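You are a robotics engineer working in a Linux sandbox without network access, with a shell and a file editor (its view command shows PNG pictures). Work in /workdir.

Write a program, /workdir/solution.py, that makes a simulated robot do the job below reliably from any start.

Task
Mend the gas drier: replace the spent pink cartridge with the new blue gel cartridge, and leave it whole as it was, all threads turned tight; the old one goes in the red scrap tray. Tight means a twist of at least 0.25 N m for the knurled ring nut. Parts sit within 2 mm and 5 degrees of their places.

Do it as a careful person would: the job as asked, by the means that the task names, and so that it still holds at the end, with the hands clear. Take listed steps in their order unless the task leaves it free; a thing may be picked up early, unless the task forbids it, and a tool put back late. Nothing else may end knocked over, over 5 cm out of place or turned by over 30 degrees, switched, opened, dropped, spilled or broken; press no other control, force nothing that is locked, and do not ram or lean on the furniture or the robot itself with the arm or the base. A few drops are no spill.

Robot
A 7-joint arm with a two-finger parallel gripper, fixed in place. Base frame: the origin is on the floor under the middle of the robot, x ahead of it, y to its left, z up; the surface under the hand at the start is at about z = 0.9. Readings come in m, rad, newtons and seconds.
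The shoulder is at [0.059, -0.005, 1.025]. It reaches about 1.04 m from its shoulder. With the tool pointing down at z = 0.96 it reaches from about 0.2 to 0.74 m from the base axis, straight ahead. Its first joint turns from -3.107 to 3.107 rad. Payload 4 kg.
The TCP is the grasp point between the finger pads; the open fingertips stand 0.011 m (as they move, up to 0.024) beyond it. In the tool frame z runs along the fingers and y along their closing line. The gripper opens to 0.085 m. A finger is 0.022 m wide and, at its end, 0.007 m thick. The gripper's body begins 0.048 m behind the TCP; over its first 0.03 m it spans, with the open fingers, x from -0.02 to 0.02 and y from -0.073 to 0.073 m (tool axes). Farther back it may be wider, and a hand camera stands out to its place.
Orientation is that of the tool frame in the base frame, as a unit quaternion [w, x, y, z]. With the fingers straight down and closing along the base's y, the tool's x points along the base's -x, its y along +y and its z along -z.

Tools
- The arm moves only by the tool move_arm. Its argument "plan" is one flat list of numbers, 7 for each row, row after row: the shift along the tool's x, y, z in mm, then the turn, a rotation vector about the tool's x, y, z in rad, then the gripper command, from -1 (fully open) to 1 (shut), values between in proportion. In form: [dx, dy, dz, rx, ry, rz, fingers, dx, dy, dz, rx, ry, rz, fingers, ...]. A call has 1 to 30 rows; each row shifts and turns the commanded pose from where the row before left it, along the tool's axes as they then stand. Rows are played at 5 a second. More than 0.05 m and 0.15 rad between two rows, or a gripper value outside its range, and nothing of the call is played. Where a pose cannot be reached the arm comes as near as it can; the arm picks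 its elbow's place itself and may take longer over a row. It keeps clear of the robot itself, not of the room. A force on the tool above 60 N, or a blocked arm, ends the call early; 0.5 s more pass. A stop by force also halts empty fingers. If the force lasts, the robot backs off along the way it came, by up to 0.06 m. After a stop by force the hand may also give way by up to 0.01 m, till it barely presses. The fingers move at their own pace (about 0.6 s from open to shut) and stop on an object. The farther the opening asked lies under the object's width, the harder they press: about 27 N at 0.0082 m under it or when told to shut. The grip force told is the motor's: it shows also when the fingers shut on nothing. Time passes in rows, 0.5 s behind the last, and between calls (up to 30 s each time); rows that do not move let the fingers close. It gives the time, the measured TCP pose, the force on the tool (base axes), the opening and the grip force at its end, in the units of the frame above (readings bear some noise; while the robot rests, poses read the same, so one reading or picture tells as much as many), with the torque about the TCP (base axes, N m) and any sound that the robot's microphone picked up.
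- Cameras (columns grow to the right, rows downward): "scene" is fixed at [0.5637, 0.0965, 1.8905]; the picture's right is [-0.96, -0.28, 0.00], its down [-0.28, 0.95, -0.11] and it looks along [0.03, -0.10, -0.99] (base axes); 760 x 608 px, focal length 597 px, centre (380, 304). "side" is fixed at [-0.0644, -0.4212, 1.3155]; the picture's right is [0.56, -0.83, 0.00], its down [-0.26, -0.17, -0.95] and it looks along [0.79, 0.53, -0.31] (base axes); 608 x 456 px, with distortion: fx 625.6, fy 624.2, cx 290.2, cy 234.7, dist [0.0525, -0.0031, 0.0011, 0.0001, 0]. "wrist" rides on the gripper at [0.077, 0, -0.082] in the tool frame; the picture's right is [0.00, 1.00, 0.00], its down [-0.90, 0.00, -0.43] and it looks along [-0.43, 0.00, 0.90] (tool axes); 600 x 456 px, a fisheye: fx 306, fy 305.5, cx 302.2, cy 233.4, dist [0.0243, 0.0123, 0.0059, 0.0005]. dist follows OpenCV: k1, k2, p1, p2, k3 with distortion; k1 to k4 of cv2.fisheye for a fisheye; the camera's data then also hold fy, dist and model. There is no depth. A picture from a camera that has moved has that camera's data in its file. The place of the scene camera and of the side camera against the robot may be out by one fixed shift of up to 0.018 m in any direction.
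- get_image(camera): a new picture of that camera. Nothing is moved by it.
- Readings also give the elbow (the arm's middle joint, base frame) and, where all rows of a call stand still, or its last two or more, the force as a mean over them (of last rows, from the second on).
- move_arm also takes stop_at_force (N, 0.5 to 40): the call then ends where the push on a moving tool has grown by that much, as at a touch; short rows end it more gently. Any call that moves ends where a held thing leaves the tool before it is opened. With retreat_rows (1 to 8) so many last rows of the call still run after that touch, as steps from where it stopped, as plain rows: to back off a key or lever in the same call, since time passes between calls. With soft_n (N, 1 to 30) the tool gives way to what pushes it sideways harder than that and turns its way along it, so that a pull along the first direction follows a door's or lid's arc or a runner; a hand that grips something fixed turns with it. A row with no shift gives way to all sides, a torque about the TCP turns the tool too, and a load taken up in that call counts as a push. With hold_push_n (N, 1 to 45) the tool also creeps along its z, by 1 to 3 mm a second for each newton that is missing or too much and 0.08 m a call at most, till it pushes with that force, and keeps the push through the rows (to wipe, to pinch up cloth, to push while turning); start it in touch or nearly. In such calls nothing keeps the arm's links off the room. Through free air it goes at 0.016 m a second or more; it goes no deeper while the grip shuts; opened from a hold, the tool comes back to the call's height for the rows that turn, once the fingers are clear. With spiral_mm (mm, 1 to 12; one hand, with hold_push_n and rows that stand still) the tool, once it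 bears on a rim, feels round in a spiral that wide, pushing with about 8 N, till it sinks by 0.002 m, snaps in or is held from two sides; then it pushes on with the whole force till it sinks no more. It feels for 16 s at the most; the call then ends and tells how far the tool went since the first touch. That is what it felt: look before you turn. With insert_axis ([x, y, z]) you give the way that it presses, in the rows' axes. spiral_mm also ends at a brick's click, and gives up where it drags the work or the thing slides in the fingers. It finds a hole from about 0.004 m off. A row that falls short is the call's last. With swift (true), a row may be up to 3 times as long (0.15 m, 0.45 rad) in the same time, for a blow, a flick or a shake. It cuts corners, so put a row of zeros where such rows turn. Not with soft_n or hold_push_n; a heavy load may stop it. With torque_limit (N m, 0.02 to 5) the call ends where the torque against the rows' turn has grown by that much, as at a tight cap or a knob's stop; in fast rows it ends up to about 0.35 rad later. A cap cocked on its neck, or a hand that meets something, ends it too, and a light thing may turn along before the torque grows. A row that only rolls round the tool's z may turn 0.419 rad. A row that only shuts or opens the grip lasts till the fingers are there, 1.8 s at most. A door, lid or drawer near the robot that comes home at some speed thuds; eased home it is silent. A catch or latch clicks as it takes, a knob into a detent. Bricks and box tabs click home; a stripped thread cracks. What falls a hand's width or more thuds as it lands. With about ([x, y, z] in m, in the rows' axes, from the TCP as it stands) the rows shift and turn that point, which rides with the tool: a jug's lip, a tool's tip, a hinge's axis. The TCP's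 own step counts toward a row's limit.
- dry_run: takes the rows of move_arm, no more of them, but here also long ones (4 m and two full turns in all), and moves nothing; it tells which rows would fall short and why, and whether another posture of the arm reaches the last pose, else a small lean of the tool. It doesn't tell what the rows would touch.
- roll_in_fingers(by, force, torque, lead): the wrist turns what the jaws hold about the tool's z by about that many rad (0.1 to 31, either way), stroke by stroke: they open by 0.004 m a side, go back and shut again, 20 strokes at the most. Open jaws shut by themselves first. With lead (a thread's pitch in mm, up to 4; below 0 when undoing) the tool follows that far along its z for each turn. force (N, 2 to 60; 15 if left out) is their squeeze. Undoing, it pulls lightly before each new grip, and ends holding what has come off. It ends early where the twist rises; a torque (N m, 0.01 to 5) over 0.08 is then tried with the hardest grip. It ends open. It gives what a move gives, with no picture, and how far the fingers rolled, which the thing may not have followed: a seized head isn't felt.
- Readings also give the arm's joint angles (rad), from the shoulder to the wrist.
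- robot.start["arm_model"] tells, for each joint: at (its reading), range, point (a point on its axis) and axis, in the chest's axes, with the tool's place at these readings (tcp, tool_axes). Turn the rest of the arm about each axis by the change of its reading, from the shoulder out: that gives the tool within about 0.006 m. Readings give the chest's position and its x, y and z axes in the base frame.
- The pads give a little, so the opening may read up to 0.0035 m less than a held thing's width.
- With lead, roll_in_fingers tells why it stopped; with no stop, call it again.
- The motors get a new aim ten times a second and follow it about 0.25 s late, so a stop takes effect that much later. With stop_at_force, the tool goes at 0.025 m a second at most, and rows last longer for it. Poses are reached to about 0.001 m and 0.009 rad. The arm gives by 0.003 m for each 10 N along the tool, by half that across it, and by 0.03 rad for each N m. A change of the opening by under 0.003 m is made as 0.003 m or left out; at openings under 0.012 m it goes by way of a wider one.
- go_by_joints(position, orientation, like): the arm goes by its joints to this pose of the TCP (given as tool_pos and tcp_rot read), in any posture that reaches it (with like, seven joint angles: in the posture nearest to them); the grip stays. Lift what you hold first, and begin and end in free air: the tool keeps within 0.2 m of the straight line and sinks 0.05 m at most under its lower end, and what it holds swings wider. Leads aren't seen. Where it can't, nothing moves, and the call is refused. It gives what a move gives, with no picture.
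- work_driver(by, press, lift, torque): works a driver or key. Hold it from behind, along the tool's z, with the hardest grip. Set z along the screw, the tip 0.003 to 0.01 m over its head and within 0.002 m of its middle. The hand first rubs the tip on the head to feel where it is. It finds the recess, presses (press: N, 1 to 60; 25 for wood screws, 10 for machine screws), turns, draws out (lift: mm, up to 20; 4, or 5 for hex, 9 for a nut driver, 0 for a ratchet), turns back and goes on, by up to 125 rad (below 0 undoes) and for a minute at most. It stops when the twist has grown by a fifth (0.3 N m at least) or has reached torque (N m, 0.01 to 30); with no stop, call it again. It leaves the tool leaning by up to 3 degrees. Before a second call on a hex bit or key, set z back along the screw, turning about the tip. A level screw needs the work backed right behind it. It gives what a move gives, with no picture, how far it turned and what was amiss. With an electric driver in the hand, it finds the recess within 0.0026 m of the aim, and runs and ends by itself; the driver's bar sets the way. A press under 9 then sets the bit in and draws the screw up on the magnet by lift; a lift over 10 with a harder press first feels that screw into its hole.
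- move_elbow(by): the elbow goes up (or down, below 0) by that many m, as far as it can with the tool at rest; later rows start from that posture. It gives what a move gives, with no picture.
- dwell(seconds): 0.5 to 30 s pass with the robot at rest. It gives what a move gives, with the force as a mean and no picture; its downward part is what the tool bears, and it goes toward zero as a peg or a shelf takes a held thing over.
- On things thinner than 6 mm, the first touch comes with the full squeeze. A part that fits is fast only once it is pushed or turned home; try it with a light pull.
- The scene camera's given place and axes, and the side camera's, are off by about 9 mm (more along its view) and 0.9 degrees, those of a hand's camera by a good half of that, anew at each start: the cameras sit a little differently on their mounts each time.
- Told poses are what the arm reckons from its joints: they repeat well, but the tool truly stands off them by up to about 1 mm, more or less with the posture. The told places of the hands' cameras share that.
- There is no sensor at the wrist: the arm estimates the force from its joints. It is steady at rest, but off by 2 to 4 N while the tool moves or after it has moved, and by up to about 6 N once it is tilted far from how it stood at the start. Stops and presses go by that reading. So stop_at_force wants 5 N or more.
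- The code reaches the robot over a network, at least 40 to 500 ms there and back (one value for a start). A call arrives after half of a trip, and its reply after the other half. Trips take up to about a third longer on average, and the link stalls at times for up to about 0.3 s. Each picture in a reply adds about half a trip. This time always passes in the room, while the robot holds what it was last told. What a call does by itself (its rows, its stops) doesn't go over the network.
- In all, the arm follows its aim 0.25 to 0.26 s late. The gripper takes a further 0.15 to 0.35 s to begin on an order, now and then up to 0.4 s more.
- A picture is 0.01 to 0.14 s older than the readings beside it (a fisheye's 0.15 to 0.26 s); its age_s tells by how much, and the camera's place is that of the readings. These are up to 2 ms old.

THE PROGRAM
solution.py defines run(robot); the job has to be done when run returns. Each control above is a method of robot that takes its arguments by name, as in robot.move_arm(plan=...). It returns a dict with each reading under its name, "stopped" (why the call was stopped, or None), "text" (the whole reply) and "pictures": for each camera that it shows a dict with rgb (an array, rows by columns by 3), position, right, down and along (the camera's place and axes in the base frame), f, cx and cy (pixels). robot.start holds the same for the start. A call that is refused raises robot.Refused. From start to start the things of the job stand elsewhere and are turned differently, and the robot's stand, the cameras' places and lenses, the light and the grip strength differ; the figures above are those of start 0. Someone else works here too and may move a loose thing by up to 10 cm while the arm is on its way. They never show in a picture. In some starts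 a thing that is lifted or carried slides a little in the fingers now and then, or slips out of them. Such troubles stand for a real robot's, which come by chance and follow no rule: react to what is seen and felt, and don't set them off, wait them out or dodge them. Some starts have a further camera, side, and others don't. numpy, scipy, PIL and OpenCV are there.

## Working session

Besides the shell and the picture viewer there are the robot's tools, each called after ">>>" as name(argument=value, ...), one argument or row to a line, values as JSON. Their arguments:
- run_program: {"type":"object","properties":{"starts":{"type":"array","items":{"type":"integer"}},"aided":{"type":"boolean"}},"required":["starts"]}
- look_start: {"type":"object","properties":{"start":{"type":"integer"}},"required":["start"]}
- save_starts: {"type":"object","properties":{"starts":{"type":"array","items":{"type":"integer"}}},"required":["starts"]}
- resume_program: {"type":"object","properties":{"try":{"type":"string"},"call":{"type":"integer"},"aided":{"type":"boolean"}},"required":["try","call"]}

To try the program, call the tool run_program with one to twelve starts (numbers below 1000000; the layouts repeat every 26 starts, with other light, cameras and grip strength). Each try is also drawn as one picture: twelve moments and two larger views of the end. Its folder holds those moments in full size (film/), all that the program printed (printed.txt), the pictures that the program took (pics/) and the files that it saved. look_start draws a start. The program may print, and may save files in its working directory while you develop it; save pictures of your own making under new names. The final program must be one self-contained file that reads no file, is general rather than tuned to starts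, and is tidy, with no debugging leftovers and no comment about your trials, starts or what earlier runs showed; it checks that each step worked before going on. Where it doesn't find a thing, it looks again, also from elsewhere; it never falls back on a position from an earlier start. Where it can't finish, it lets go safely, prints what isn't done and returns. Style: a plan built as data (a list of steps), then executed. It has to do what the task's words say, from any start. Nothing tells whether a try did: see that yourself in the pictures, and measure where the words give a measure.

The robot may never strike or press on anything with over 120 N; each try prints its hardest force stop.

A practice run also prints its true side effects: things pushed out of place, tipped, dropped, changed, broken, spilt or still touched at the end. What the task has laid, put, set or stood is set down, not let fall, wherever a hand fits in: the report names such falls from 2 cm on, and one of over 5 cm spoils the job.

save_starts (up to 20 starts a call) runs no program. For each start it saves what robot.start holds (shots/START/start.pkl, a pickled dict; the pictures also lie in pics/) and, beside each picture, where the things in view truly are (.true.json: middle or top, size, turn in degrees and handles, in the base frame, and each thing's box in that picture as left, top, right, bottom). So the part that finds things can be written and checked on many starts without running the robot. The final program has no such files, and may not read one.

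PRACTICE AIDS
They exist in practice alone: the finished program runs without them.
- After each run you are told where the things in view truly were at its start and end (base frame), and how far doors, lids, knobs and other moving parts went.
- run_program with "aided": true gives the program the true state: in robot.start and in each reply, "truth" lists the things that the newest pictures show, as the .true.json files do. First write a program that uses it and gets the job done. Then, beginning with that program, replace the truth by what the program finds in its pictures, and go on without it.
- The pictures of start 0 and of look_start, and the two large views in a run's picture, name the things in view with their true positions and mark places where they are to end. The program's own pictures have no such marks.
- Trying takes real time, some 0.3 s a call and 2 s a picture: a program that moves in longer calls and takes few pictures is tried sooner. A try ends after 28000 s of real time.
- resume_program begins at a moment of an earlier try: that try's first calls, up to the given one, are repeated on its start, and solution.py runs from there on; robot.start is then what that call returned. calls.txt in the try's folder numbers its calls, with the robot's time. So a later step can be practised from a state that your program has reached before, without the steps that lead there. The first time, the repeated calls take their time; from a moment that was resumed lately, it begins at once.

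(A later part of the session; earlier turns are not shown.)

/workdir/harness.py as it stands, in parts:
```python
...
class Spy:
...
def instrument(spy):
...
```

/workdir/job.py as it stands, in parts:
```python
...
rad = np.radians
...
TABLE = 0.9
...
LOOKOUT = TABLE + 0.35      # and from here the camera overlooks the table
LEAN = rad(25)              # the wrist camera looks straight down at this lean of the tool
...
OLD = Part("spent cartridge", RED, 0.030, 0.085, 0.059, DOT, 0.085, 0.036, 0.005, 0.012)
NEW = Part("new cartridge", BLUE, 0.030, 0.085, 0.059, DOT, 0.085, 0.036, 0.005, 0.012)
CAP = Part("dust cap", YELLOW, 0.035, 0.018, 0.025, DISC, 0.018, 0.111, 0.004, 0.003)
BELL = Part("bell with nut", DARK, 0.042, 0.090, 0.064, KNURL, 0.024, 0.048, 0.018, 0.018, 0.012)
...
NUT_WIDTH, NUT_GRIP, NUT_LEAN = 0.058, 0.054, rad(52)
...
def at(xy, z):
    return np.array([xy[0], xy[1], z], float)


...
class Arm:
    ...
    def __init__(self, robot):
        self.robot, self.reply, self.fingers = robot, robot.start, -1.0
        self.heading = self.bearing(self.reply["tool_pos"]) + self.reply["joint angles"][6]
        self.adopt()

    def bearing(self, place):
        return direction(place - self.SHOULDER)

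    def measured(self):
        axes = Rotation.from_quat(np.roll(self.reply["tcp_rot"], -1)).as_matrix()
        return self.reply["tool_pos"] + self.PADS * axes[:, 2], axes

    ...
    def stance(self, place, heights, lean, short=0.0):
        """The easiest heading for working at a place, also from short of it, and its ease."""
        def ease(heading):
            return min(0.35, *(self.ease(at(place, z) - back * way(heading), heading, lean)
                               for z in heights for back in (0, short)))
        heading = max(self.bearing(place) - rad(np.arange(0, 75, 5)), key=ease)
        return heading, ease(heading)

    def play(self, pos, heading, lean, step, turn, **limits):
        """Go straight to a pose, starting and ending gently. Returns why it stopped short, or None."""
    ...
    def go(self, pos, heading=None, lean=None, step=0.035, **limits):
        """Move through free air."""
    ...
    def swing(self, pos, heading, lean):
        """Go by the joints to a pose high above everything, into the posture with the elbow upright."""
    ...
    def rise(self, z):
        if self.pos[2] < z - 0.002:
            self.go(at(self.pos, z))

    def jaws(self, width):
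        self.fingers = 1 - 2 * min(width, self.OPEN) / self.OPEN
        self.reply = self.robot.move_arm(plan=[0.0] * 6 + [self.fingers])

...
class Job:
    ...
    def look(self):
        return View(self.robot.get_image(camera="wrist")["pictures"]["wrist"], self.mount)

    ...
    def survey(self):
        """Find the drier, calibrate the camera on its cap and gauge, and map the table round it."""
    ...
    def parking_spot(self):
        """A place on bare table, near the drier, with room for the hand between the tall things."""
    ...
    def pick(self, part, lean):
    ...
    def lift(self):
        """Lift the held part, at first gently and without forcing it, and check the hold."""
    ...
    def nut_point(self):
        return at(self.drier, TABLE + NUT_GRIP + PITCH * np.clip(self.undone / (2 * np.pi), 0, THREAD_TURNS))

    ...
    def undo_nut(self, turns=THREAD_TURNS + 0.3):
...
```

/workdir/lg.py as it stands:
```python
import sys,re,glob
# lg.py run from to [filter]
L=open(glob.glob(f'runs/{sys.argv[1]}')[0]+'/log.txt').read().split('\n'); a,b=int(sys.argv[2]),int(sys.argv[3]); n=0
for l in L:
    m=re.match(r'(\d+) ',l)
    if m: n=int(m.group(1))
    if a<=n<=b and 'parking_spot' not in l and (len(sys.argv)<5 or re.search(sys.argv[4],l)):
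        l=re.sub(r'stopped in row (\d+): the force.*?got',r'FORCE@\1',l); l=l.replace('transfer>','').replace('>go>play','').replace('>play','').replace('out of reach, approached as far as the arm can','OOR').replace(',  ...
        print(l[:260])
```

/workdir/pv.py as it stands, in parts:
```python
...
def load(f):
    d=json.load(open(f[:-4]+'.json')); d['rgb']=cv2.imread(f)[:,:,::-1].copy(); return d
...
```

```bash
cd /workdir; sed -i "s/.replace('0\.','\.')//" lg.py; sed -i "s/        print(l\[:260\])/        print(re.sub(r'(?<![0-9])0\\\\.','.',l)[:260])/" lg.py; grep -o "^[0-9]* .*base\[[^ ]* [^ ]* [^ ]*" runs/013_start105/log.txt | awk '{print $1,$2,$3,$(NF-2),$(NF-1),$NF}' | head -30; python lg.py 013_start105 300 348 'stroke>play|undone' | tail -24 | cut -c1-200
```

```text
273 t=528.2 tighten_nut>stroke>play base[0.483, -0.425, 0.926]y-162.0t0
298 t=586.4 tighten_nut>stroke>play base[0.483, -0.425, 0.926]y-163.0t0
307 t=606.4 tighten_nut>stroke>play base[0.483, -0.424, 0.926]y-163.0t0
334 t=669.7 tighten_nut>stroke>play base[0.486, -0.423, 0.926]y-177.0t0
335 t=670.9 tighten_nut>stroke>jaws base[0.487, -0.423, 0.926]y-177.0t0
337 t=674.8 tighten_nut>stroke>jaws base[0.487, -0.423, 0.926]y-178.0t0
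338 t=678.6 tighten_nut>stroke>play base[0.484, -0.426, 0.926]y173.0t0
342 t=684.8 tighten_nut>stroke>play base[0.484, -0.426, 0.926]y172.0t0
302 t=595.5 tighten_nut>stroke 12 [.4649 -.4292 .9592] F [-5.9 -.1 2.2] Tz .0 o .0581 41.8  J  | cap[.464 -.43 1.02]y-164.0t0 nut[.464 -.431 .95]y-107.0t0
    stroke undone 300
307 t=606.4 tighten_nut>stroke 12 [.4654 -.4286 .9585] F [-2.3 .9 3.1] Tz -.17 o .0573 41.1  J  | base[.483 -.424 .926]y-163.0t0 nut[.464 -.43 .949]y-166.0t0
    stroke undone 240
311 t=615.7 tighten_nut>stroke 12 [.4648 -.4289 .9594] F [-3.3 1.8 4.2] Tz .04 o .0581 41.4  J  | nut[.464 -.43 .949]y133.0t0
    stroke undone 180
316 t=626.5 tighten_nut>stroke 12 [.4643 -.4286 .9573] F [-4.5 1.4 2.3] Tz .1 o .0581 41.7  J  | blue[.463 -.429 .978]y121.0t0 nut[.463 -.43 .949]y73.0t0
    stroke undone 120
321 t=637.3 tighten_nut>stroke 12 [.4645 -.4285 .9577] F [-1.9 1.0 2.7] Tz -.02 o .0573 41.8  J  | nut[.463 -.43 .948]y12.0t0
    stroke undone 60
325 t=648.6 tighten_nut>stroke 24 [.464 -.4293 .9573] F [-5.4 -.3 3.6] Tz .01 o .0581 41.4  J  | nut[.463 -.43 .948]y-48.0t0
    stroke undone 0
330 t=659.5 tighten_nut>stroke 24 [.4638 -.4287 .9561] F [-1.7 -2.8 .0] Tz .33 o .0581 41.1 stopped in row 10: the torque grew by the amount asked; the commanded pose is now the measured one J  | nut[
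    stroke undone -24
334 t=669.7 tighten_nut>stroke 24 [.4658 -.4273 .9576] F [-.4 -2.0 1.3] Tz .62 o .0577 38.6 stopped in row 14: the torque grew by the amount asked; the commanded pose is now the measured one J  | base
    stroke undone -59
338 t=678.6 tighten_nut>stroke 24 [.4644 -.428 .9573] F [2.0 .4 1.7] Tz -.65 o .0573 38.3 stopped in row 10: the torque grew by the amount asked; the commanded pose is now the measured one J  | base[.
    stroke undone -82
342 t=684.8 tighten_nut>stroke 24 [.4658 -.4274 .9577] F [2.8 -.4 -.3] Tz .03 o .0573 41.8 stopped in row 2: the torque grew by the amount asked; the commanded pose is now the measured one J  | base[.
    stroke undone -82
```

```bash
cd /workdir; grep -n "PRINT" runs/013_start101/log.txt | head -20; n=$(grep -B3 "met something" runs/013_start101/log.txt | grep -o "^[0-9]* t" | head -1 | cut -d' ' -f1); python lg.py 013_start101 $((n-6)) $((n+6)) | cut -c1-200; python lg.py 013_start101 $n $((n+50)) 'lower|pick ' | cut -c1-200
```

```text
30:PRINT Done: look over the table
147:PRINT Done: undo the ring nut
183:PRINT Done: take off the bell and the nut
221:PRINT Done: take off the dust cap
255:PRINT Done: put the spent cartridge in the scrap tray
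289:PRINT Done: put the new cartridge in the drier
318:PRINT dust cap: the fingers met something on the way down
332:PRINT dust cap: the fingers met something on the way down
346:PRINT dust cap: the fingers met something on the way down
360:PRINT dust cap: the fingers met something on the way down
400:PRINT Done: put the dust cap back
435:PRINT Done: put the bell and the nut back
540:PRINT Done: turn the ring nut tight
544:PRINT Done: take the hand away
203 PIC pick>seek>scan>look 
    circle DISC guess [.7686 .2819 .918 ] -> None
    circle DISC guess [.6806 .3099 .918 ] -> None
    circle DISC guess [.6326 .1759 .918 ] -> None
    circle DISC guess [ .4466 -.0281  .918 ] -> [ .4334 -.0291  .918 ] r=11.89
    find_standing [ .4334 -.0291  .918 ]
204 t=414.2 pick 13 [.4329 -.0275 1.0796] F [1.3 .6 1.4] Tz .08 o .0853 .0  J  | 
205 PIC pick>see>look 
    circle DISC guess [ .4334 -.0291  .918 ] -> [ .4341 -.0296  .918 ] r=12.10
206 t=416.5 pick 7 [.4357 -.0265 .9618] F [1.2 .9 12.1] Tz .0 o .0853 .4  J  | bell[.492 .033 .945]y-145.0t0 nut[.491 .033 .912]y-37.0t0
207 t=417.9 pick 4 [.4355 -.0264 .9618] F [2.0 1.1 18.0] Tz -.06 o .0853 .8  J  | 
208 PIC pick>see>look 
    circle DISC guess [ .4341 -.0296  .918 ] -> [ .4339 -.0296  .918 ] r=12.16
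209 t=419.6 pick 4 [.4338 -.0277 .963] F [1.8 1.0 21.2] Tz .03 o .0857 .8  J  | bell[.491 .032 .945]y-146.0t1
210 t=421.0 pick>jaws 1 [.436 -.0282 .9681] F [3.8 -1.4 29.8] Tz .04 o .0676 8.3  J  | bell[.489 .028 .947]y-151.0t6 nut[.491 .031 .912]y-38.0t1
211 t=422.3 pick>lower 10 [.4375 -.027 .9663] F [-.6 .5 3.8] Tz .09 o .0655 .1 FORCE@3 J  | bell[.492 .031 .945]y-151.0t0 nut[.491 .031 .912]y-39.0t0
PRINT dust cap: the fingers met something on the way down
212 t=423.3 let_go>release>jaws 1 [.4377 -.027 .9671] F [-.2 .9 2.2] Tz .05 o .0853 .1  J  | bell[.492 .031 .945]y-150.0t0 nut[.491 .031 .912]y-38.0t0
213 t=425.4 let_go>release>rise 7 [.4367 -.0272 1.0797] F [-.4 .8 .8] Tz .17 o .0853 .1  J  | 
214 t=426.2 let_go>release>jaws 1 [.4367 -.0272 1.0795] F [-.4 .7 .9] Tz .17 o .0853 .0  J  | 
215 t=428.1 pick 6 [.433 -.0279 1.0794] F [.5 .0 2.6] Tz .34 o .0853 .1  J  | 
211 t=422.3 pick>lower 10 [.4375 -.027 .9663] F [-.6 .5 3.8] Tz .09 o .0655 .1 FORCE@3 J  | bell[.492 .031 .945]y-151.0t0 nut[.491 .031 .912]y-39.0t0
222 t=435.9 pick>lower 10 [.437 -.0231 .9667] F [-.7 .0 2.9] Tz .21 o .0651 .0 FORCE@3 J  | bell[.492 .031 .945]y-151.0t0
233 t=449.3 pick>lower 10 [.4366 -.0243 .9666] F [.0 -.8 3.0] Tz .18 o .0651 .1 FORCE@3 J  | bell[.493 .031 .945]y-151.0t0
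244 t=463.2 pick>lower 10 [.4367 -.0234 .9662] F [.5 .2 2.0] Tz .05 o .0651 .0 FORCE@3 J  | bell[.492 .03 .945]y-151.0t0
255 t=477.7 pick>lower 10 [.4296 -.0308 .9219] F [.0 .4 3.0] Tz .05 o .0651 .2  J  | bell[.496 .033 .945]y-149.0t0 nut[.495 .033 .912]y-38.0t0
    pick None foot [ .4311 -.0317  .9   ] rel [ -1.1  -.7 -21.6] lean 25 rel heading -50
```

```bash
cd /workdir; grep -o "^[0-9]* [^ ]* [^ ]* .*cap\[[^ ]* [^ ]* [^ ]*" runs/013_start101/log.txt | awk '{print $1,$2,$3,$(NF-2),$(NF-1),$NF}' | sed -n '/^1[2-9][0-9]\|^2/p' | head -20;  python lg.py 013_start101 194 203 | cut -c1-170; for s in 5 100 101 102 103 104 105 106; do echo == $s; python lg.py 013_start$s 250 400 'tighten.*torque|tighten.*base|undone -' | sed 's/stopped in row/R/; s/: the torque grew.*one J//; s/tighten_nut>//; s/ o .*R/ R/; s/cap.*//;s/blue.*//' | tail -7 | cut -c1-170; done
```

```text
25 t=58.2 undo_nut>stroke>jaws cap[0.621, -0.041, 1.02]y-119.0t0
138 t=304.0 transfer>pick>jaws cap[0.621, -0.043, 1.021]y-119.0t2
140 t=307.2 transfer>lift>play cap[0.621, -0.043, 1.037]y-119.0t2
141 t=308.9 transfer>lift>go>play cap[0.621, -0.043, 1.06]y-119.0t2
143 t=311.9 transfer>into_table>approach>go>play cap[0.416, -0.026, 1.06]y-176.0t3
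145 t=314.4 transfer>into_table>stand_at>centre_over>go>play cap[0.466, -0.111, 1.06]y-176.0t3
146 t=317.1 transfer>into_table>stand_at>centre_over>go>play cap[0.465, -0.111, 0.924]y-176.0t2
147 t=320.0 transfer>into_table>stand_at>set_down>lower>play cap[0.465, -0.111, 0.91]y-176.0t2
148 t=321.2 transfer>release>jaws cap[0.465, -0.111, 0.909]y-176.0t0
196 t=400.1 transfer>pick>go>play cap[0.435, -0.028, 0.909]y-171.0t0
256 t=479.6 transfer>pick>jaws cap[0.432, -0.03, 0.909]y-171.0t0
258 t=482.9 transfer>lift>play cap[0.431, -0.032, 0.92]y-171.0t1
259 t=485.5 transfer>lift>go>play cap[0.435, -0.028, 1.054]y-171.0t1
260 t=487.0 transfer>lift>go>play cap[0.434, -0.029, 1.063]y-171.0t2
262 t=489.8 transfer>into_drier>approach>go>play cap[0.551, -0.036, 1.062]y-121.0t2
263 PIC transfer>into_drier>approach>look cap[0.55, -0.036, 1.062]y-121.0t2
264 t=492.1 transfer>into_drier>centre_over>go>play cap[0.621, -0.041, 1.062]y-121.0t2
265 t=493.8 transfer>into_drier>centre_over>go>play cap[0.621, -0.041, 1.037]y-121.0t2
266 t=495.2 transfer>into_drier>centre_over>play cap[0.621, -0.041, 1.037]y-121.0t1
267 t=498.9 transfer>into_drier>set_down>lower>play cap[0.621, -0.041, 1.02]y-121.0t1
194 t=397.9 pick 10 [.4628 -.1109 1.0785] F [1.4 .6 1.9] Tz .11 o .0853 .1  J  | 
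195 PIC pick>see>look 
    circle DISC guess [ .4641 -.1125  .918 ] -> [ .464  -.1127  .918 ] r=12.13
196 t=400.1 pick 7 [.463 -.1105 .9572] F [-.2 .5 1.7] Tz .28 o .0853 .0  J  | cap[.435 -.028 .909]y-171.0t0
197 PIC pick>see>look 
    circle DISC guess [ .464  -.1127  .918 ] -> None
198 t=402.4 pick>rise 7 [.4629 -.1113 1.0795] F [-.6 1.4 .8] Tz .2 o .0853 .0  J  | 
199 t=404.0 pick 5 [.463 -.1112 1.0795] F [-.2 -.5 1.4] Tz .12 o .0853 .0  J  | 
200 PIC pick>see>look 
    circle DISC guess [ .464  -.1127  .918 ] -> None
201 t=406.7 pick>seek>scan>rise 9 [.4635 -.1113 1.2547] F [-.3 -.2 1.4] Tz .29 o .0853 .2  J  | 
202 t=410.6 pick>seek>scan>swing 0 [.5062 -.0344 1.2545] F [.8 -.6 -.1] Tz .08 o .0853 .0  J [-.0 .0 .0 1.2 -.0 1.4 .0] | 
203 PIC pick>seek>scan>look 
    circle DISC guess [.7686 .2819 .918 ] -> None
    circle DISC guess [.6806 .3099 .918 ] -> None
    circle DISC guess [.6326 .1759 .918 ] -> None
    circle DISC guess [ .4466 -.0281  .918 ] -> [ .4334 -.0291  .918 ] r=11.89
    find_standing [ .4334 -.0291  .918 ]
== 5
258 t=510.3 stroke 12 [.4708 .0487 .9624] F [-2.6 .2 -1.8] Tz .3 R 12  | nut[.471 .046 .953]y-129.0t0
330 t=679.5 stroke 24 [.4694 .0473 .9572] F [-.1 .7 -2.8] Tz -.21 R 14  | nut[.47 .046 .948]y40.0t0
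    stroke undone -35
334 t=686.9 stroke 24 [.4686 .0476 .957] F [3.4 .2 -3.4] Tz -.64 R 8  | nut[.47 .046 .948]y32.0t0
    stroke undone -51
== 100
298 t=700.1 stroke 12 [.5862 -.0736 .9578] F [-1.7 .7 -.3] Tz -.21 o .058 40.5  J  | base[.587 -.056 .926]y-92.0t0 
302 t=710.6 stroke 12 [.5861 -.0736 .9582] F [-2.2 -1.2 1.6] Tz -.27 o .058 40.5  J  | base[.587 -.056 .926]y-93.0t0 nut[.586 -.076 .949]y-156.0t0
    stroke undone -0
322 t=763.9 stroke 24 [.5847 -.0752 .9581] F [3.3 -1.2 .3] Tz -.28 R 10  | nut[.586 -.076 .948]y4.0t0
    stroke undone -24
326 t=772.4 stroke 24 [.584 -.075 .9569] F [2.7 -.1 .7] Tz -.67 R 5  | 
    stroke undone -32
== 101
304 t=573.1 stroke>jaws 1 [.6175 -.0397 .9621] F [.8 1.1 6.0] Tz .4 o .058 42.3  J [.7 .5 .6 2.1 1.9 .3 -2.5] | base[.63 -.023 .926]y-119.0t0 nut[.621 -.041 .954]y-79.0t0
349 t=687.1 stroke 12 [.6194 -.0394 .9595] F [-2.0 -4.4 4.8] Tz -.01 o .0575 42.1  J  | base[.629 -.023 .926]y-119.0t0 nut[.62 -.04 .95]y-82.0t0
358 t=709.4 stroke 12 [.6188 -.0374 .9583] F [-3.0 3.2 3.0] Tz .23 o .058 42.7  J  | base[.629 -.023 .926]y-120.0t0 
361 t=716.0 stroke>jaws 1 [.6187 -.0403 .9586] F [3.3 2.6 2.3] Tz .25 o .058 42.6  J  | base[.629 -.022 .926]y-120.0t0 nut[.619 -.04 .949]y155.0t0
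370 t=740.5 stroke 24 [.6185 -.0379 .9574] F [1.5 2.1 3.4] Tz -.08 R 23  | nut[.619 -.04 .948]y-26.0t0
374 t=749.5 stroke 24 [.6179 -.0391 .9574] F [1.8 2.0 2.1] Tz -.35 R 4  | bell[.619 -.039 .993]y-129.0t0 nut[.619 -.039 .948]y-31.0t0
    stroke undone -6
== 102
271 t=571.0 stroke 12 [.6821 -.1297 .9607] F [-.8 -2.2 -3.0] Tz -.29 o .0572 26.6  J  | base[.681 -.113 .926]y-89.0t0 nut[.682 -.133 .952]y-40.0t0
287 t=609.6 stroke 12 [.6818 -.1296 .9594] F [-1.1 -1.9 -1.6] Tz -.22 o .058 26.2  J  | base[.681 -.112 .926]y-89.0t0 
303 t=646.8 stroke>jaws 1 [.6797 -.1312 .9585] F [3.4 -.1 -.9] Tz -.07 o .058 27.0  J  | base[.68 -.112 .926]y-89.0t0
322 t=694.7 stroke 24 [.6805 -.1316 .9573] F [4.4 -.5 -1.7] Tz -.63 R 5  | nut[.681 -.132 .948]y12.0t0
    stroke undone -10
326 t=702.7 stroke 24 [.6801 -.1313 .9572] F [2.5 .6 .0] Tz -.46 R 8  | nut[.681 -.132 .948]y4.0t0
    stroke undone -28
== 103
303 t=674.6 stroke 12 [.5764 -.0999 .958] F [-6.5 -.1 1.2] Tz .12 o .0573 45.1  J  | base[.557 -.096 .926]y-15.0t0 
311 t=695.8 stroke 12 [.5758 -.1016 .9573] F [-5.9 -4.6 1.9] Tz -.07 o .0581 43.9  J  | base[.556 -.096 .926]y-15.0t0 nut[.576 -.102 .949]y-163.0t0
315 t=704.6 stroke>jaws 1 [.5748 -.1008 .9583] F [1.4 2.6 .9] Tz -.16 o .0577 44.5  J  | base[.557 -.096 .926]y-15.0t0 bell[.576 -.102 .993]y-17.0t0 nut[.576 -.101 .949]y
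316 t=707.9 stroke 12 [.5757 -.1002 .958] F [-2.9 -.9 .9] Tz .01 o .0577 44.8  J  | base[.556 -.096 .926]y-15.0t0 nut[.576 -.101 .948]y136.0t0
320 t=720.0 stroke 24 [.5757 -.0993 .9582] F [.3 .7 .7] Tz -.26 R 21 [.5 .8 .3 1.5 .7 1.3 -2.1] | nut[.576 -.101 .948]y79.0t0
324 t=728.0 stroke 24 [.5747 -.1003 .957] F [.9 2.5 3.6] Tz -.85 R 5  | base[.556 -.096 .926]y-16.0t0 bell[.576 -.102 .993]y-18.0t0 nut[.57
    stroke undone -1
== 104
272 t=610.7 stroke 12 [.5873 -.0112 .9617] F [2.6 2.9 -4.3] Tz .23 o .0572 20.0  J [.7 .8 .5 1.4 .6 1.3 -2.0] | base[.587 .005 .926]y-90.0t0 nut[.587 -.015 .952]y59.0t0
284 t=643.0 stroke 12 [.5867 -.0113 .9607] F [-.8 2.6 -6.0] Tz .26 R 12  | 
292 t=665.2 stroke 12 [.5866 -.0114 .96] F [-1.5 2.3 -4.9] Tz .17 o .058 19.8  J  | base[.587 .005 .926]y-91.0t0 
300 t=686.9 stroke 12 [.586 -.0114 .959] F [-1.9 1.4 -5.0] Tz .1 o .058 19.8  J  | base[.586 .005 .926]y-91.0t0 
328 t=764.1 stroke 24 [.5852 -.0133 .9571] F [1.7 1.7 -3.8] Tz -.06 R 22 [.7 .8 .5 1.4 .6 1.3 -2.0] | bell[.585 -.015 .993]y-102.0t0 nut[.58
332 t=773.6 stroke 24 [.5846 -.0139 .9568] F [4.7 2.2 -2.2] Tz -.77 R 6  | nut[.585 -.015 .948]y-12.0t0
    stroke undone -11
== 105
335 t=670.9 stroke>jaws 1 [.4658 -.4273 .9575] F [-.3 -2.0 2.0] Tz -.02 o .0745 .0  J  | base[.487 -.423 .926]y-177.0t0 
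    stroke undone -59
337 t=674.8 stroke>jaws 1 [.4676 -.4262 .958] F [4.8 2.1 2.1] Tz -.52 o .0581 41.6  J  | base[.487 -.423 .926]y-178.0t0
338 t=678.6 stroke 24 [.4644 -.428 .9573] F [2.0 .4 1.7] Tz -.65 R 10  | base[.484 -.426 .926]y173.0t0 
    stroke undone -82
342 t=684.8 stroke 24 [.4658 -.4274 .9577] F [2.8 -.4 -.3] Tz .03 R 2  | base[.484 -.426 .926]y172.0t0 
    stroke undone -82
== 106
317 t=655.1 stroke>jaws 1 [.5174 -.0988 .9581] F [-.3 -.9 2.6] Tz -.09 o .0579 40.0  J  | base[.524 -.08 .926]y-110.0t0 
318 t=658.2 stroke 12 [.5167 -.0996 .9581] F [-9.0 -1.8 1.9] Tz -.11 o .0579 39.4  J  | base[.523 -.08 .926]y-110.0t0 
    stroke undone -0
328 t=682.1 stroke 24 [.5178 -.0994 .958] F [.2 -2.1 1.4] Tz .1 R 6 [1.0 .6 .9 2.1 .9 .5 -2.1] | nut[.517 -.098 .948]y-22.0t0
    stroke undone -12
332 t=689.1 stroke 24 [.5172 -.0992 .9572] F [-2.6 .8 2.5] Tz .32 R 7  | base[.523 -.078 .926]y-112.0t0 
    stroke undone -28
```

```bash
cd /workdir; python lg.py 013_start5 321 328 | cut -c1-150; ls runs/013_start5/*.pkl; cat >> harness.py <<'EOF'
def resumed(robot,run,n):
    spy=Spy(robot); instrument(spy); j=job.Job(spy)
    vars(j).update(pickle.load(open(f'/workdir/runs/{run}/state_{n}.pkl','rb')))
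    j.arm.fingers=1.0 if robot.start['grip_force']>8 else 1-2*min(robot.start['opening'],0.085)/0.085
    return spy,j
EOF
cat > solution.py <<'EOF'
import sys; sys.path.insert(0,'/workdir')
from harness import *
from job import *
import glob
def run(robot):
    n=sorted(int(f.split('_')[-1][:-4]) for f in glob.glob('/workdir/runs/013_start5/state_*.pkl'))[7]
    spy,j=resumed(robot,'013_start5',n); arm=j.arm
    j.drier=np.array([0.4703,0.0458,1.029]); j.undone=0
    h=arm.heading; P=j.nut_point()
    def show(tag):
        T=spy.T; print(tag,'h %.1f'%np.degrees(arm.heading-h),'meas %.1f'%np.degrees(np.arctan2(arm.measured()[1][0,1],-arm.measured()[1][1,1])-h),'rel',(T['nut'][1]-T['base'][1])%360,'base',T['base'][1],'T',arm.reply['wrist_torque'],'F',arm.reply['wrist_force'])
    arm.go(P,h+rad(60),NUT_LEAN); show('back')
    arm.play(P,h+rad(55),NUT_LEAN,0.01,0.05); show('pre')
    arm.jaws(0); show('grip')
    for a in list(range(50,30,-5))+list(range(32,-10,-2)):
        arm.play(P,h+rad(a),NUT_LEAN,0.01,0.05); show('')
        if abs(spy.T['base'][1]+61)>3: break
    for b in range(2,14,2):
        arm.play(P,h+rad(a+b),NUT_LEAN,0.01,0.05); show('undo')
EOF
```

```text
321 t=653.0 tighten_nut>stroke>jaws 1 [.4703 .0487 .9575] F [.8 1.4 -1.3] Tz -.02 o .0745 .0  J  | 
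    stroke undone 60
322 t=656.1 tighten_nut>stroke 12 [.4703 .0508 .9577] F [1.4 .5 -3.4] Tz -.19 o .0745 .0  J  | 
323 t=657.5 tighten_nut>stroke 4 [.4684 .0484 .957] F [3.0 1.2 -3.0] Tz -.21 o .0745 .1  J  | 
324 t=659.5 tighten_nut>stroke>jaws 1 [.4676 .0468 .9573] F [.8 -.6 -3.0] Tz -.25 o .0577 21.9  J  | nut[.47 .046 .948]y133.0t0
325 t=667.7 tighten_nut>stroke 24 [.4703 .0481 .9572] F [-3.9 -1.8 -.6] Tz .0 o .0577 22.0  J  | nut[.47 .046 .948]y74.0t0
326 t=669.4 tighten_nut>stroke>jaws 1 [.4704 .0481 .9572] F [.4 .5 -1.0] Tz .0 o .0749 .1  J  | 
    stroke undone 0
327 t=672.4 tighten_nut>stroke 12 [.4695 .0501 .9571] F [1.1 2.8 -3.5] Tz -.24 o .0749 .1  J  | 
328 t=673.9 tighten_nut>stroke 4 [.4686 .0485 .9569] F [2.0 2.7 -2.9] Tz -.21 o .0749 .0  J [1.2 .3 .6 2.4 1.4 .7 -2.5] | 
runs/013_start5/state_110.pkl
runs/013_start5/state_132.pkl
runs/013_start5/state_15.pkl
runs/013_start5/state_155.pkl
runs/013_start5/state_176.pkl
runs/013_start5/state_199.pkl
runs/013_start5/state_220.pkl
runs/013_start5/state_243.pkl
runs/013_start5/state_338.pkl
runs/013_start5/state_340.pkl
```

>>> resume_program(
  try="013_start5",
  call=326,
  aided=true,
)

```text
start 5: the program ran to its end; ended at 723 s after 35 calls; force stops 0; side effects: gd nut is still touched; picture: runs/014_start5/film.png
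truly, at the start (base frame, m): gas drier base middle [0.461, 0.063, 0.926], turned -61.0 degrees; blue gel cartridge middle [0.642, -0.111, 0.942], turned 39.0 degrees; dust cap middle [0.471, 0.046, 1.02], turned -61.0 degrees; guard bell middle [0.471, 0.046, 0.993], turned -61.0 degrees; knurled ring nut middle [0.471, 0.046, 0.948], turned -61.0 degrees; spent pink cartridge middle [0.471, 0.046, 0.978], turned -61.0 degrees; scrap top [0.683, 0.239, 0.904], turned -84.0 degrees
truly, at the end (base frame, m): gas drier base middle [0.463, 0.066, 0.926], turned -64.0 degrees; blue gel cartridge middle [0.471, 0.048, 0.978], turned 28.0 degrees; dust cap middle [0.471, 0.048, 1.02], turned -70.0 degrees; guard bell middle [0.471, 0.048, 0.993], turned -95.0 degrees; knurled ring nut middle [0.471, 0.048, 0.948], turned 31.0 degrees; spent pink cartridge middle [0.684, 0.24, 0.946], turned -47.0 degrees; scrap top [0.683, 0.239, 0.904], turned -84.0 degrees; red scrap tray middle [0.683, 0.239, 0.917], turned -84.0 degrees; leaflet middle [0.866, 0.087, 1.033], turned -90.0 degrees
0.0 base -61.0 T [-0.18, -0.52, -0.07] F [0.0, 0.9, -3.9]
 h 45.0 meas 44.9 rel 124.0 base -61.0 T [-0.3, -0.4, -0.1] F [-0.1, 1.2, -3.4]
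 h 40.0 meas 40.2 rel 119.0 base -61.0 T [-0.33, -0.49, -0.04] F [-1.0, 0.6, -3.2]
 h 35.0 meas 35.1 rel 114.0 base -61.0 T [-0.12, -0.41, -0.16] F [0.2, 0.3, -2.7]
 h 32.0 meas 32.1 rel 111.0 base -61.0 T [-0.17, -0.45, -0.19] F [0.3, 1.2, -1.9]
 h 30.0 meas 30.1 rel 109.0 base -61.0 T [-0.12, -0.49, -0.2] F [0.8, 0.5, -2.3]
 h 28.0 meas 28.3 rel 108.0 base -61.0 T [-0.14, -0.3, -0.04] F [0.0, 0.8, -2.1]
 h 26.0 meas 26.0 rel 105.0 base -61.0 T [-0.1, -0.38, 0.12] F [-1.8, -0.6, -2.4]
 h 24.0 meas 24.3 rel 104.0 base -61.0 T [0.1, -0.38, 0.2] F [-1.9, -0.7, -2.1]
 h 22.0 meas 22.5 rel 102.0 base -61.0 T [-0.04, -0.23, 0.31] F [-1.7, -0.7, -1.6]
 h 20.0 meas 20.8 rel 100.0 base -61.0 T [-0.41, -0.54, 0.37] F [-3.0, -0.8, -2.4]
 h 18.0 meas 18.8 rel 98.0 base -61.0 T [-0.33, -0.37, 0.5] F [-3.2, -0.1, -2.1]
 h 16.0 meas 16.9 rel 97.0 base -61.0 T [-0.21, -0.33, 0.48] F [-1.9, -0.3, -2.0]
 h 14.0 meas 15.2 rel 95.0 base -61.0 T [-0.33, 0.0, 0.59] F [-2.0, -0.3, -2.1]
 h 12.0 meas 13.2 rel 94.0 base -61.0 T [-0.09, -0.25, 0.73] F [-3.6, -1.3, -1.1]
 h 10.0 meas 11.3 rel 94.0 base -61.0 T [-0.03, -0.24, 0.67] F [-3.0, -1.6, -0.9]
 h 8.0 meas 8.8 rel 94.0 base -61.0 T [-0.19, -0.5, 0.55] F [-1.6, -2.5, -1.4]
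 h 6.0 meas 6.0 rel 94.0 base -61.0 T [-0.13, -0.55, 0.31] F [-3.1, -4.7, -2.0]
 h 4.0 meas 4.7 rel 94.0 base -61.0 T [-0.35, -0.11, 0.56] F [-3.6, -2.6, -1.8]
 h 2.0 meas 2.9 rel 95.0 base -62.0 T [-0.37, -0.3, 0.85] F [-5.6, -1.7, -2.2]
 h 0.0 meas 1.1 rel 94.0 base -62.0 T [-0.31, -0.49, 0.9] F [-6.0, -1.1, -1.1]
 h -2.0 meas -0.9 rel 93.0 base -62.0 T [-0.26, -0.56, 0.89] F [-5.2, 0.3, -0.8]
 h -4.0 meas -2.9 rel 93.0 base -63.0 T [-0.07, -0.22, 0.82] F [-5.0, 1.8, -0.8]
 h -6.0 meas -4.5 rel 93.0 base -63.0 T [-0.02, -0.39, 1.09] F [-5.7, 1.1, 0.6]
 h -8.0 meas -6.6 rel 93.0 base -64.0 T [0.03, -0.64, 0.99] F [-5.2, -1.2, -0.1]
undo h -6.0 meas -6.4 rel 93.0 base -64.0 T [0.12, 0.03, -0.3] F [-3.5, 2.2, 1.4]
undo h -4.0 meas -5.4 rel 93.0 base -64.0 T [0.03, -0.35, -0.51] F [-3.0, 1.6, 0.5]
undo h -2.0 meas -3.3 rel 93.0 base -64.0 T [0.0, -0.22, -0.59] F [-2.7, -1.8, -0.3]
undo h 0.0 meas -0.9 rel 93.0 base -64.0 T [0.16, 0.19, -0.61] F [-2.9, 1.3, 1.3]
undo h 2.0 meas 0.4 rel 93.0 base -64.0 T [0.15, -0.16, -0.86] F [-1.0, 0.6, -0.4]
undo h 4.0 meas 2.6 rel 95.0 base -64.0 T [-0.04, -0.23, -0.7] F [2.4, 0.6, -0.1]
```

```bash
cd /workdir; cat > holds.py <<'EOF'
import sys,re,glob
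for d in sorted(glob.glob(f'runs/{sys.argv[1]}')):
    out=[];cur=None
    for l in open(d+'/log.txt'):
        m=re.match(r'\s+(pick|check_hold|set_down) (\w+) foot \[(.*?)\] rel \[(.*?)\] lean (\d+)',l)
        if m:
            z=float(m.group(4).split()[2])
            if m.group(1)=='pick': cur=z; out.append(f'|{m.group(5)}:')
            elif m.group(1)=='check_hold': out.append(f'{z-cur:.0f}')
            else: out.append(f'{m.group(2)[0]}{(float(m.group(3).split()[2])-0.9)*1e3:.0f}')
        if 'circle' in l and 'None' in l and prev and ('lift' in prev or 'approach' in prev): out.append('?')
        if 'left the tool' in l: out.append('DROP')
        prev=l if ' PIC ' in l else None
    print(d[5:],' '.join(out))
EOF
python holds.py '01[23]_*'; for s in 5 100 101 102 103 104 105 106; do grep -h "CAL\|END" runs/013_start$s/log.txt | awk '{printf "%s %s %.2f ",$1,$2,($1=="CAL")?$NF:$3}'; python - <<EOF
import re
J=[eval(m) for m in re.findall(r'J (\[.*?\])',open('runs/013_start$s/log.txt').read())]
import numpy as np; J=np.array(J); print(J.min(0),J.max(0), open('runs/013_start$s/log.txt').read().count('reach,'))
EOF
done
```

```text
012_start1 |25: 10 4 T4 |25: -0 -1 T-1 |25: -1 -0 T3 |25: 0 0 T36 |25: -0 -0 T111 |25: 6 5 T56
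012_start21 |25: 4 6 T6 |25: 1 16 F16 |25: 1 ? 1 T1 |25: -0 0 T-0 |25: -0 -0 T4 |25: 0 0 T36 |25: -0 DROP DROP
012_start5 
013_start100 |25: 5 4 T4 |25: 0 -0 T-0 |25: 0 0 T4 |25: -0 0 T36 |25: 0 0 T111 |25: 4 6 T54
013_start101 |25: 2 2 T2 |25: 0 0 T0 |25: -0 -0 T3 |25: -0 -0 T36 |25: 0 0 T111 |25: 8 7 T55
013_start102 |25: 6 8 T8 |25: 0 -0 T-1 |25: 0 0 T4 |25: -0 -0 T35 |25: -0 0 T111 |25: 6 7 T55
013_start103 |25: 3 -0 T-1 |25: -0 0 T0 |25: -0 0 T4 |25: -0 -0 T36 |25: -0 0 T111 |25: 2 4 T52
013_start104 |25: 1 0 T0 |25: 0 -0 T-0 |25: -0 0 T4 |25: -0 -0 T35 |25: 0 0 T111 |25: 0 1 T50
013_start105 |25: 3 2 T1 |25: 0 -0 T-0 |25: 1 0 T4 |25: 0 -2 T37 |25: 0 0 T111 |25: -3 -3 T45
013_start106 |25: 0 2 T3 |25: -0 0 T0 |25: 0 0 T4 |25: 0 0 T36 |25: 0 -0 T110 |25: 1 -2 T49
013_start5 |25: 6 6 T6 |25: 0 0 T0 |25: 0 -0 T4 |25: 0 0 T36 |25: -0 -0 T111 |25: 3 4 T53
CAL 8 0.46 END cpu 3.61 [ 0.  -0.2 -0.3  1.2 -0.4  0.6 -2.5] [1.4 0.7 1.  2.4 1.4 1.6 0.3] 0
CAL 8 0.50 END cpu 3.64 [-0.7  0.  -0.6  1.2 -0.   0.4 -2.6] [0.7 0.8 0.6 2.2 1.9 1.4 0. ] 0
CAL 7 0.64 END cpu 4.40 [-0.4  0.  -0.4  1.2 -0.  -0.3 -2.5] [1.1 0.9 1.4 2.1 1.9 1.4 0. ] 0
CAL 8 0.52 END cpu 3.66 [-0.8 -0.  -0.5  0.8 -0.   0.  -2.1] [0.6 1.1 0.9 1.9 1.4 1.5 0. ] 0
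CAL 7 0.52 END cpu 4.57 [-1.7  0.  -0.4  0.9 -0.2  0.4 -2.5] [0.5 0.8 0.5 2.2 1.9 1.5 0.1] 0
CAL 8 0.42 END cpu 3.87 [-0.4  0.  -0.4  1.1  0.   0.4 -2.6] [ 0.9  0.8  0.6  2.2  1.9  1.4 -0. ] 0
CAL 8 0.31 END cpu 3.61 [-1.3  0.  -0.4  1.   0.  -0.2 -2.1] [0.3 1.  1.3 2.1 1.3 1.4 0. ] 0
CAL 8 0.55 END cpu 3.56 [-0.2 -0.  -0.2  1.2 -0.1  0.1 -2.3] [1.1 0.9 1.3 2.3 1.4 1.5 0.1] 0
```

```bash
cd /workdir; n=$(grep "left the tool" runs/012_start21/log.txt | head -1 | cut -d' ' -f1); python lg.py 012_start21 $((n-5)) $((n+3)) | cut -c1-330; cat > solution.py <<'EOF'
import sys; sys.path.insert(0,'/workdir')
from harness import *
from job import *
def run(robot):
    spy,j=resumed(robot,'012_start21',242); arm=j.arm
    arm.jaws(0.085); arm.rise(LOOKOUT); j.look(); c=np.array(spy.T['cap'][0])
    for dh,z in[(0,0.175),(-60,0.1)]:
        arm.go(at(c,TABLE+z),arm.bearing(c)+rad(dh),LEAN); j.look()
EOF
```

```text
251 t=488.6 pick>jaws 1 [.4651 -.1459 .9292] F [.5 1.4 .0] Tz .08 o .0348 37.7  | cap[.465 -.148 .909]y158.0t0
252 PIC pick>look 
    circle DISC guess [ .466  -.1472  .918 ] -> [ .4661 -.1473  .918 ] r=12.10
    pick None foot [ .4661 -.1473  .9   ] rel [ -.1   .5 -24.7] lean 25 rel heading -40
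253 t=491.7 lift 12 [.4654 -.1462 .9453] F [-.3 .8 -1.0] Tz -.12 o .0348 37.3  | cap[.465 -.148 .925]y158.0t0
254 t=494.3 lift 10 [.4656 -.1457 1.0796] F [-.1 .4 -3.1] Tz -.22 o .0348 37.5  | cap[.465 -.148 1.059]y158.0t0
255 PIC lift>look 
    circle DISC guess [ .4666 -.1471  1.0684] -> [ .4666 -.1473  1.0684] r=12.07
    check_hold None foot [ .4665 -.1472  1.0501] rel [ -.1   .4 -25. ] lean 25 rel heading -40
256 t=495.8 into_drier>approach 10 [.5064 -.114 1.0786] F [1.6 .5 -2.1] Tz -.12 o .016 2.6 stopped in row 4: the held thing left the tool; the commanded pose is now the measured one heard: thud | cap[.459 -.145 .92]y95.0t113
PRINT dust cap: the arm was stopped (stopped in row 4: the held thing left the tool; the commanded pose is now the measured one)
257 t=497.6 let_go>release>jaws 1 [.5064 -.1142 1.0788] F [1.9 -.5 -1.7] Tz -.16 o .062 .1  | cap[.435 -.157 .909]y71.0t180
258 t=499.0 pick>jaws 1 [.5064 -.1142 1.0788] F [1.9 -.4 -1.6] Tz -.17 o .0848 .0  | 
259 t=500.9 pick 6 [.5069 -.1132 1.0795] F [.1 .1 -1.3] Tz .07 o .0848 .0  | 
```

>>> resume_program(
  try="012_start21",
  call=257,
  aided=true,
)

```text
start 21: the program ran to its end; ended at 508 s after 7 calls; force stops 0; side effects: none; picture: runs/015_start21/film.png
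truly, at the start (base frame, m): gas drier base middle [0.639, -0.078, 0.926], turned -146.0 degrees; blue gel cartridge middle [0.721, -0.366, 0.942], turned -27.0 degrees; dust cap middle [0.623, -0.089, 1.02], turned -146.0 degrees; guard bell middle [0.623, -0.089, 0.993], turned -146.0 degrees; knurled ring nut middle [0.623, -0.089, 0.948], turned -146.0 degrees; spent pink cartridge middle [0.623, -0.089, 0.978], turned -146.0 degrees; scrap top [0.557, 0.159, 0.904], turned -58.0 degrees; red scrap tray middle [0.557, 0.159, 0.917], turned -58.0 degrees
truly, at the end (base frame, m): gas drier base middle [0.64, -0.078, 0.926], turned -146.0 degrees; blue gel cartridge middle [0.623, -0.089, 0.978], turned -8.0 degrees; dust cap middle [0.435, -0.157, 0.909], turned 71.0 degrees; guard bell middle [0.492, 0.002, 0.945], turned -176.0 degrees; knurled ring nut middle [0.492, 0.002, 0.912], turned -57.0 degrees; spent pink cartridge middle [0.556, 0.159, 0.946], turned -145.0 degrees; scrap top [0.557, 0.159, 0.904], turned -58.0 degrees; red scrap tray middle [0.557, 0.159, 0.917], turned -58.0 degrees
```

```bash
cd /workdir; grep PIC runs/015_start21/log.txt | cut -c1-40; python pv.py 3 0.75 - 015_start21:3,5,7
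```

```text
3 PIC  
5 PIC  
7 PIC  Traceback (most recent call last):
  File "/workdir/pv.py", line 16, in <module>
    run,ns=a.split(':'); I,_=index(run)
                             ~~~~~^^^^^
  File "/workdir/pv.py", line 4, in index
    P=[(int(l.split()[0]),l.split()[2],i) for i,l in enumerate(L) if re.match(r'\d+ PIC',l)]
                          ~~~~~~~~~^^^
IndexError: list index out of range
```

View /workdir/v/m.png

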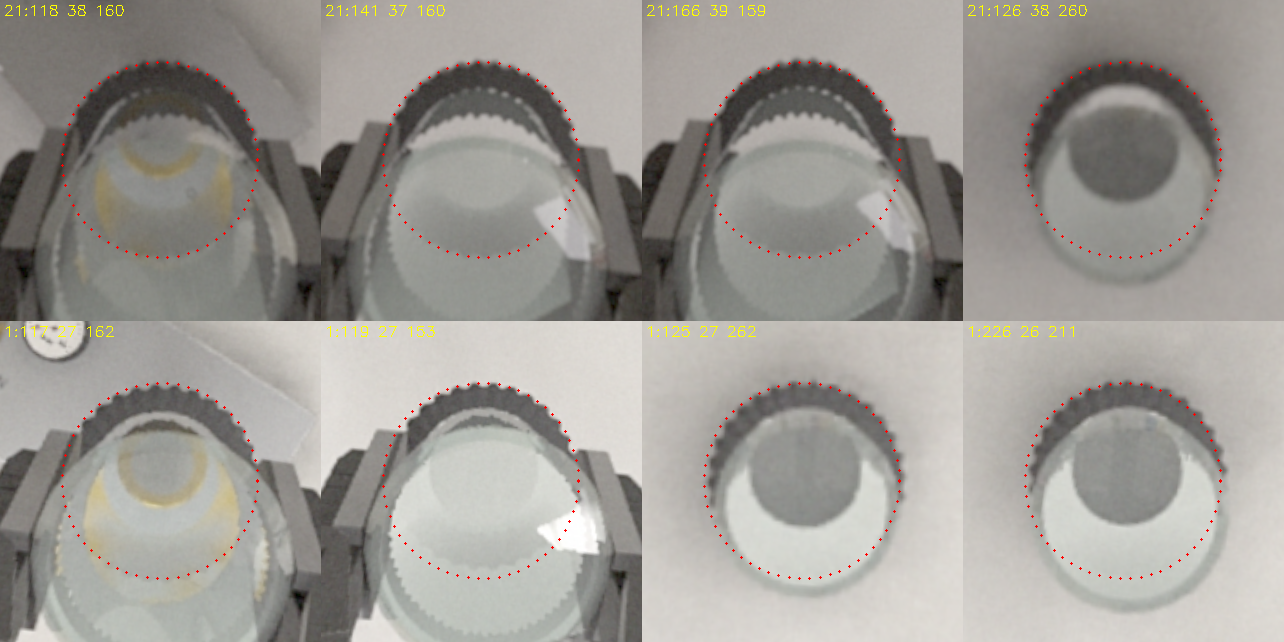

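```bash
cd /workdir; sed -i "s/l.split()\[2\],i)/(l.split()+[''])[2],i)/" pv.py; python pv.py 3 0.7 - 015_start21:3,5,7
```

```text
(no output)
```

View /workdir/v/m.png

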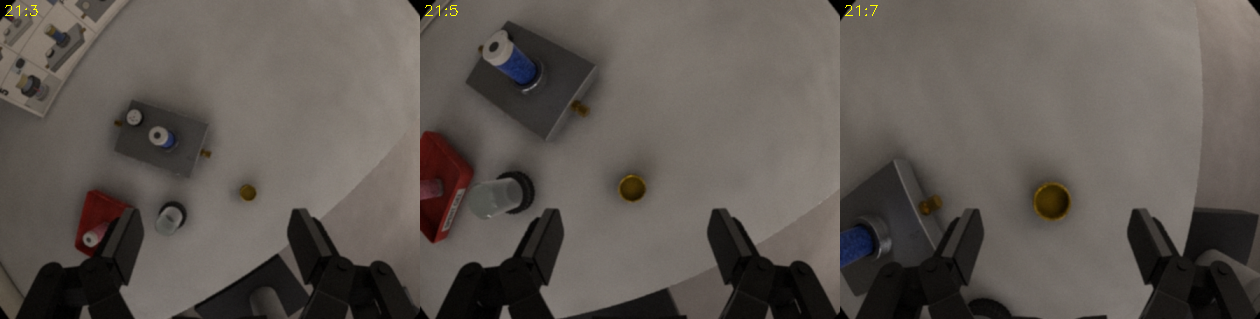

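```bash
cd /workdir; cat > solution.py <<'EOF'
import sys; sys.path.insert(0,'/workdir')
from harness import *
from job import *
def run(robot):
    spy=Spy(robot); instrument(spy); j=Job(spy); arm=j.arm; rec=[]
    rng=np.random.default_rng(int(1e4*abs(robot.start['tool_pos'][1])))
    j.survey(); j.undo_nut()
    def shot(part,tag):
        r=spy.get_image(camera='wrist'); rec.append(dict(part=part.name,tag=tag,pic=r['pictures']['wrist'],truth=r['truth'],mount=j.mount,drier=j.drier)); pickle.dump(rec,open('rec.pkl','wb'))
    for part,k in((BELL,'bell'),(CAP,'cap'),(OLD,'pink'),(NEW,'blue')):
        try:
            j.pick(part,LEAN); j.lift()
            spot=j.parking_spot() if part is not NEW else at(arm.pos,0)*0.7+0.3*j.drier
            if part is OLD: spot=0.5*(j.tray+j.drier)
            arm.go(at(spot,arm.pos[2]),arm.stance(spot,[arm.pos[2]],LEAN)[0])
            arm.go(arm.pos,lean=rad(rng.uniform(35,60)))
            j.held=None; arm.jaws(0.085); arm.rise(LOOKOUT)
            p=at(spot,LOOKOUT); arm.swing(p,arm.stance(p,[LOOKOUT],LEAN)[0],LEAN); shot(part,'far')
            c=np.array(spy.T[k][0]); j.places[part]=at(c,0.9)
            for dh,z in[(0,0.175),(-70,0.175)]:
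                arm.go(at(c,TABLE+z),arm.bearing(c)+rad(dh),LEAN); shot(part,'near')
            print(k,spy.T[k],'from',spot.round(3))
        except Exception as e: print(k,repr(e))
EOF
```

```text
(no output)
```

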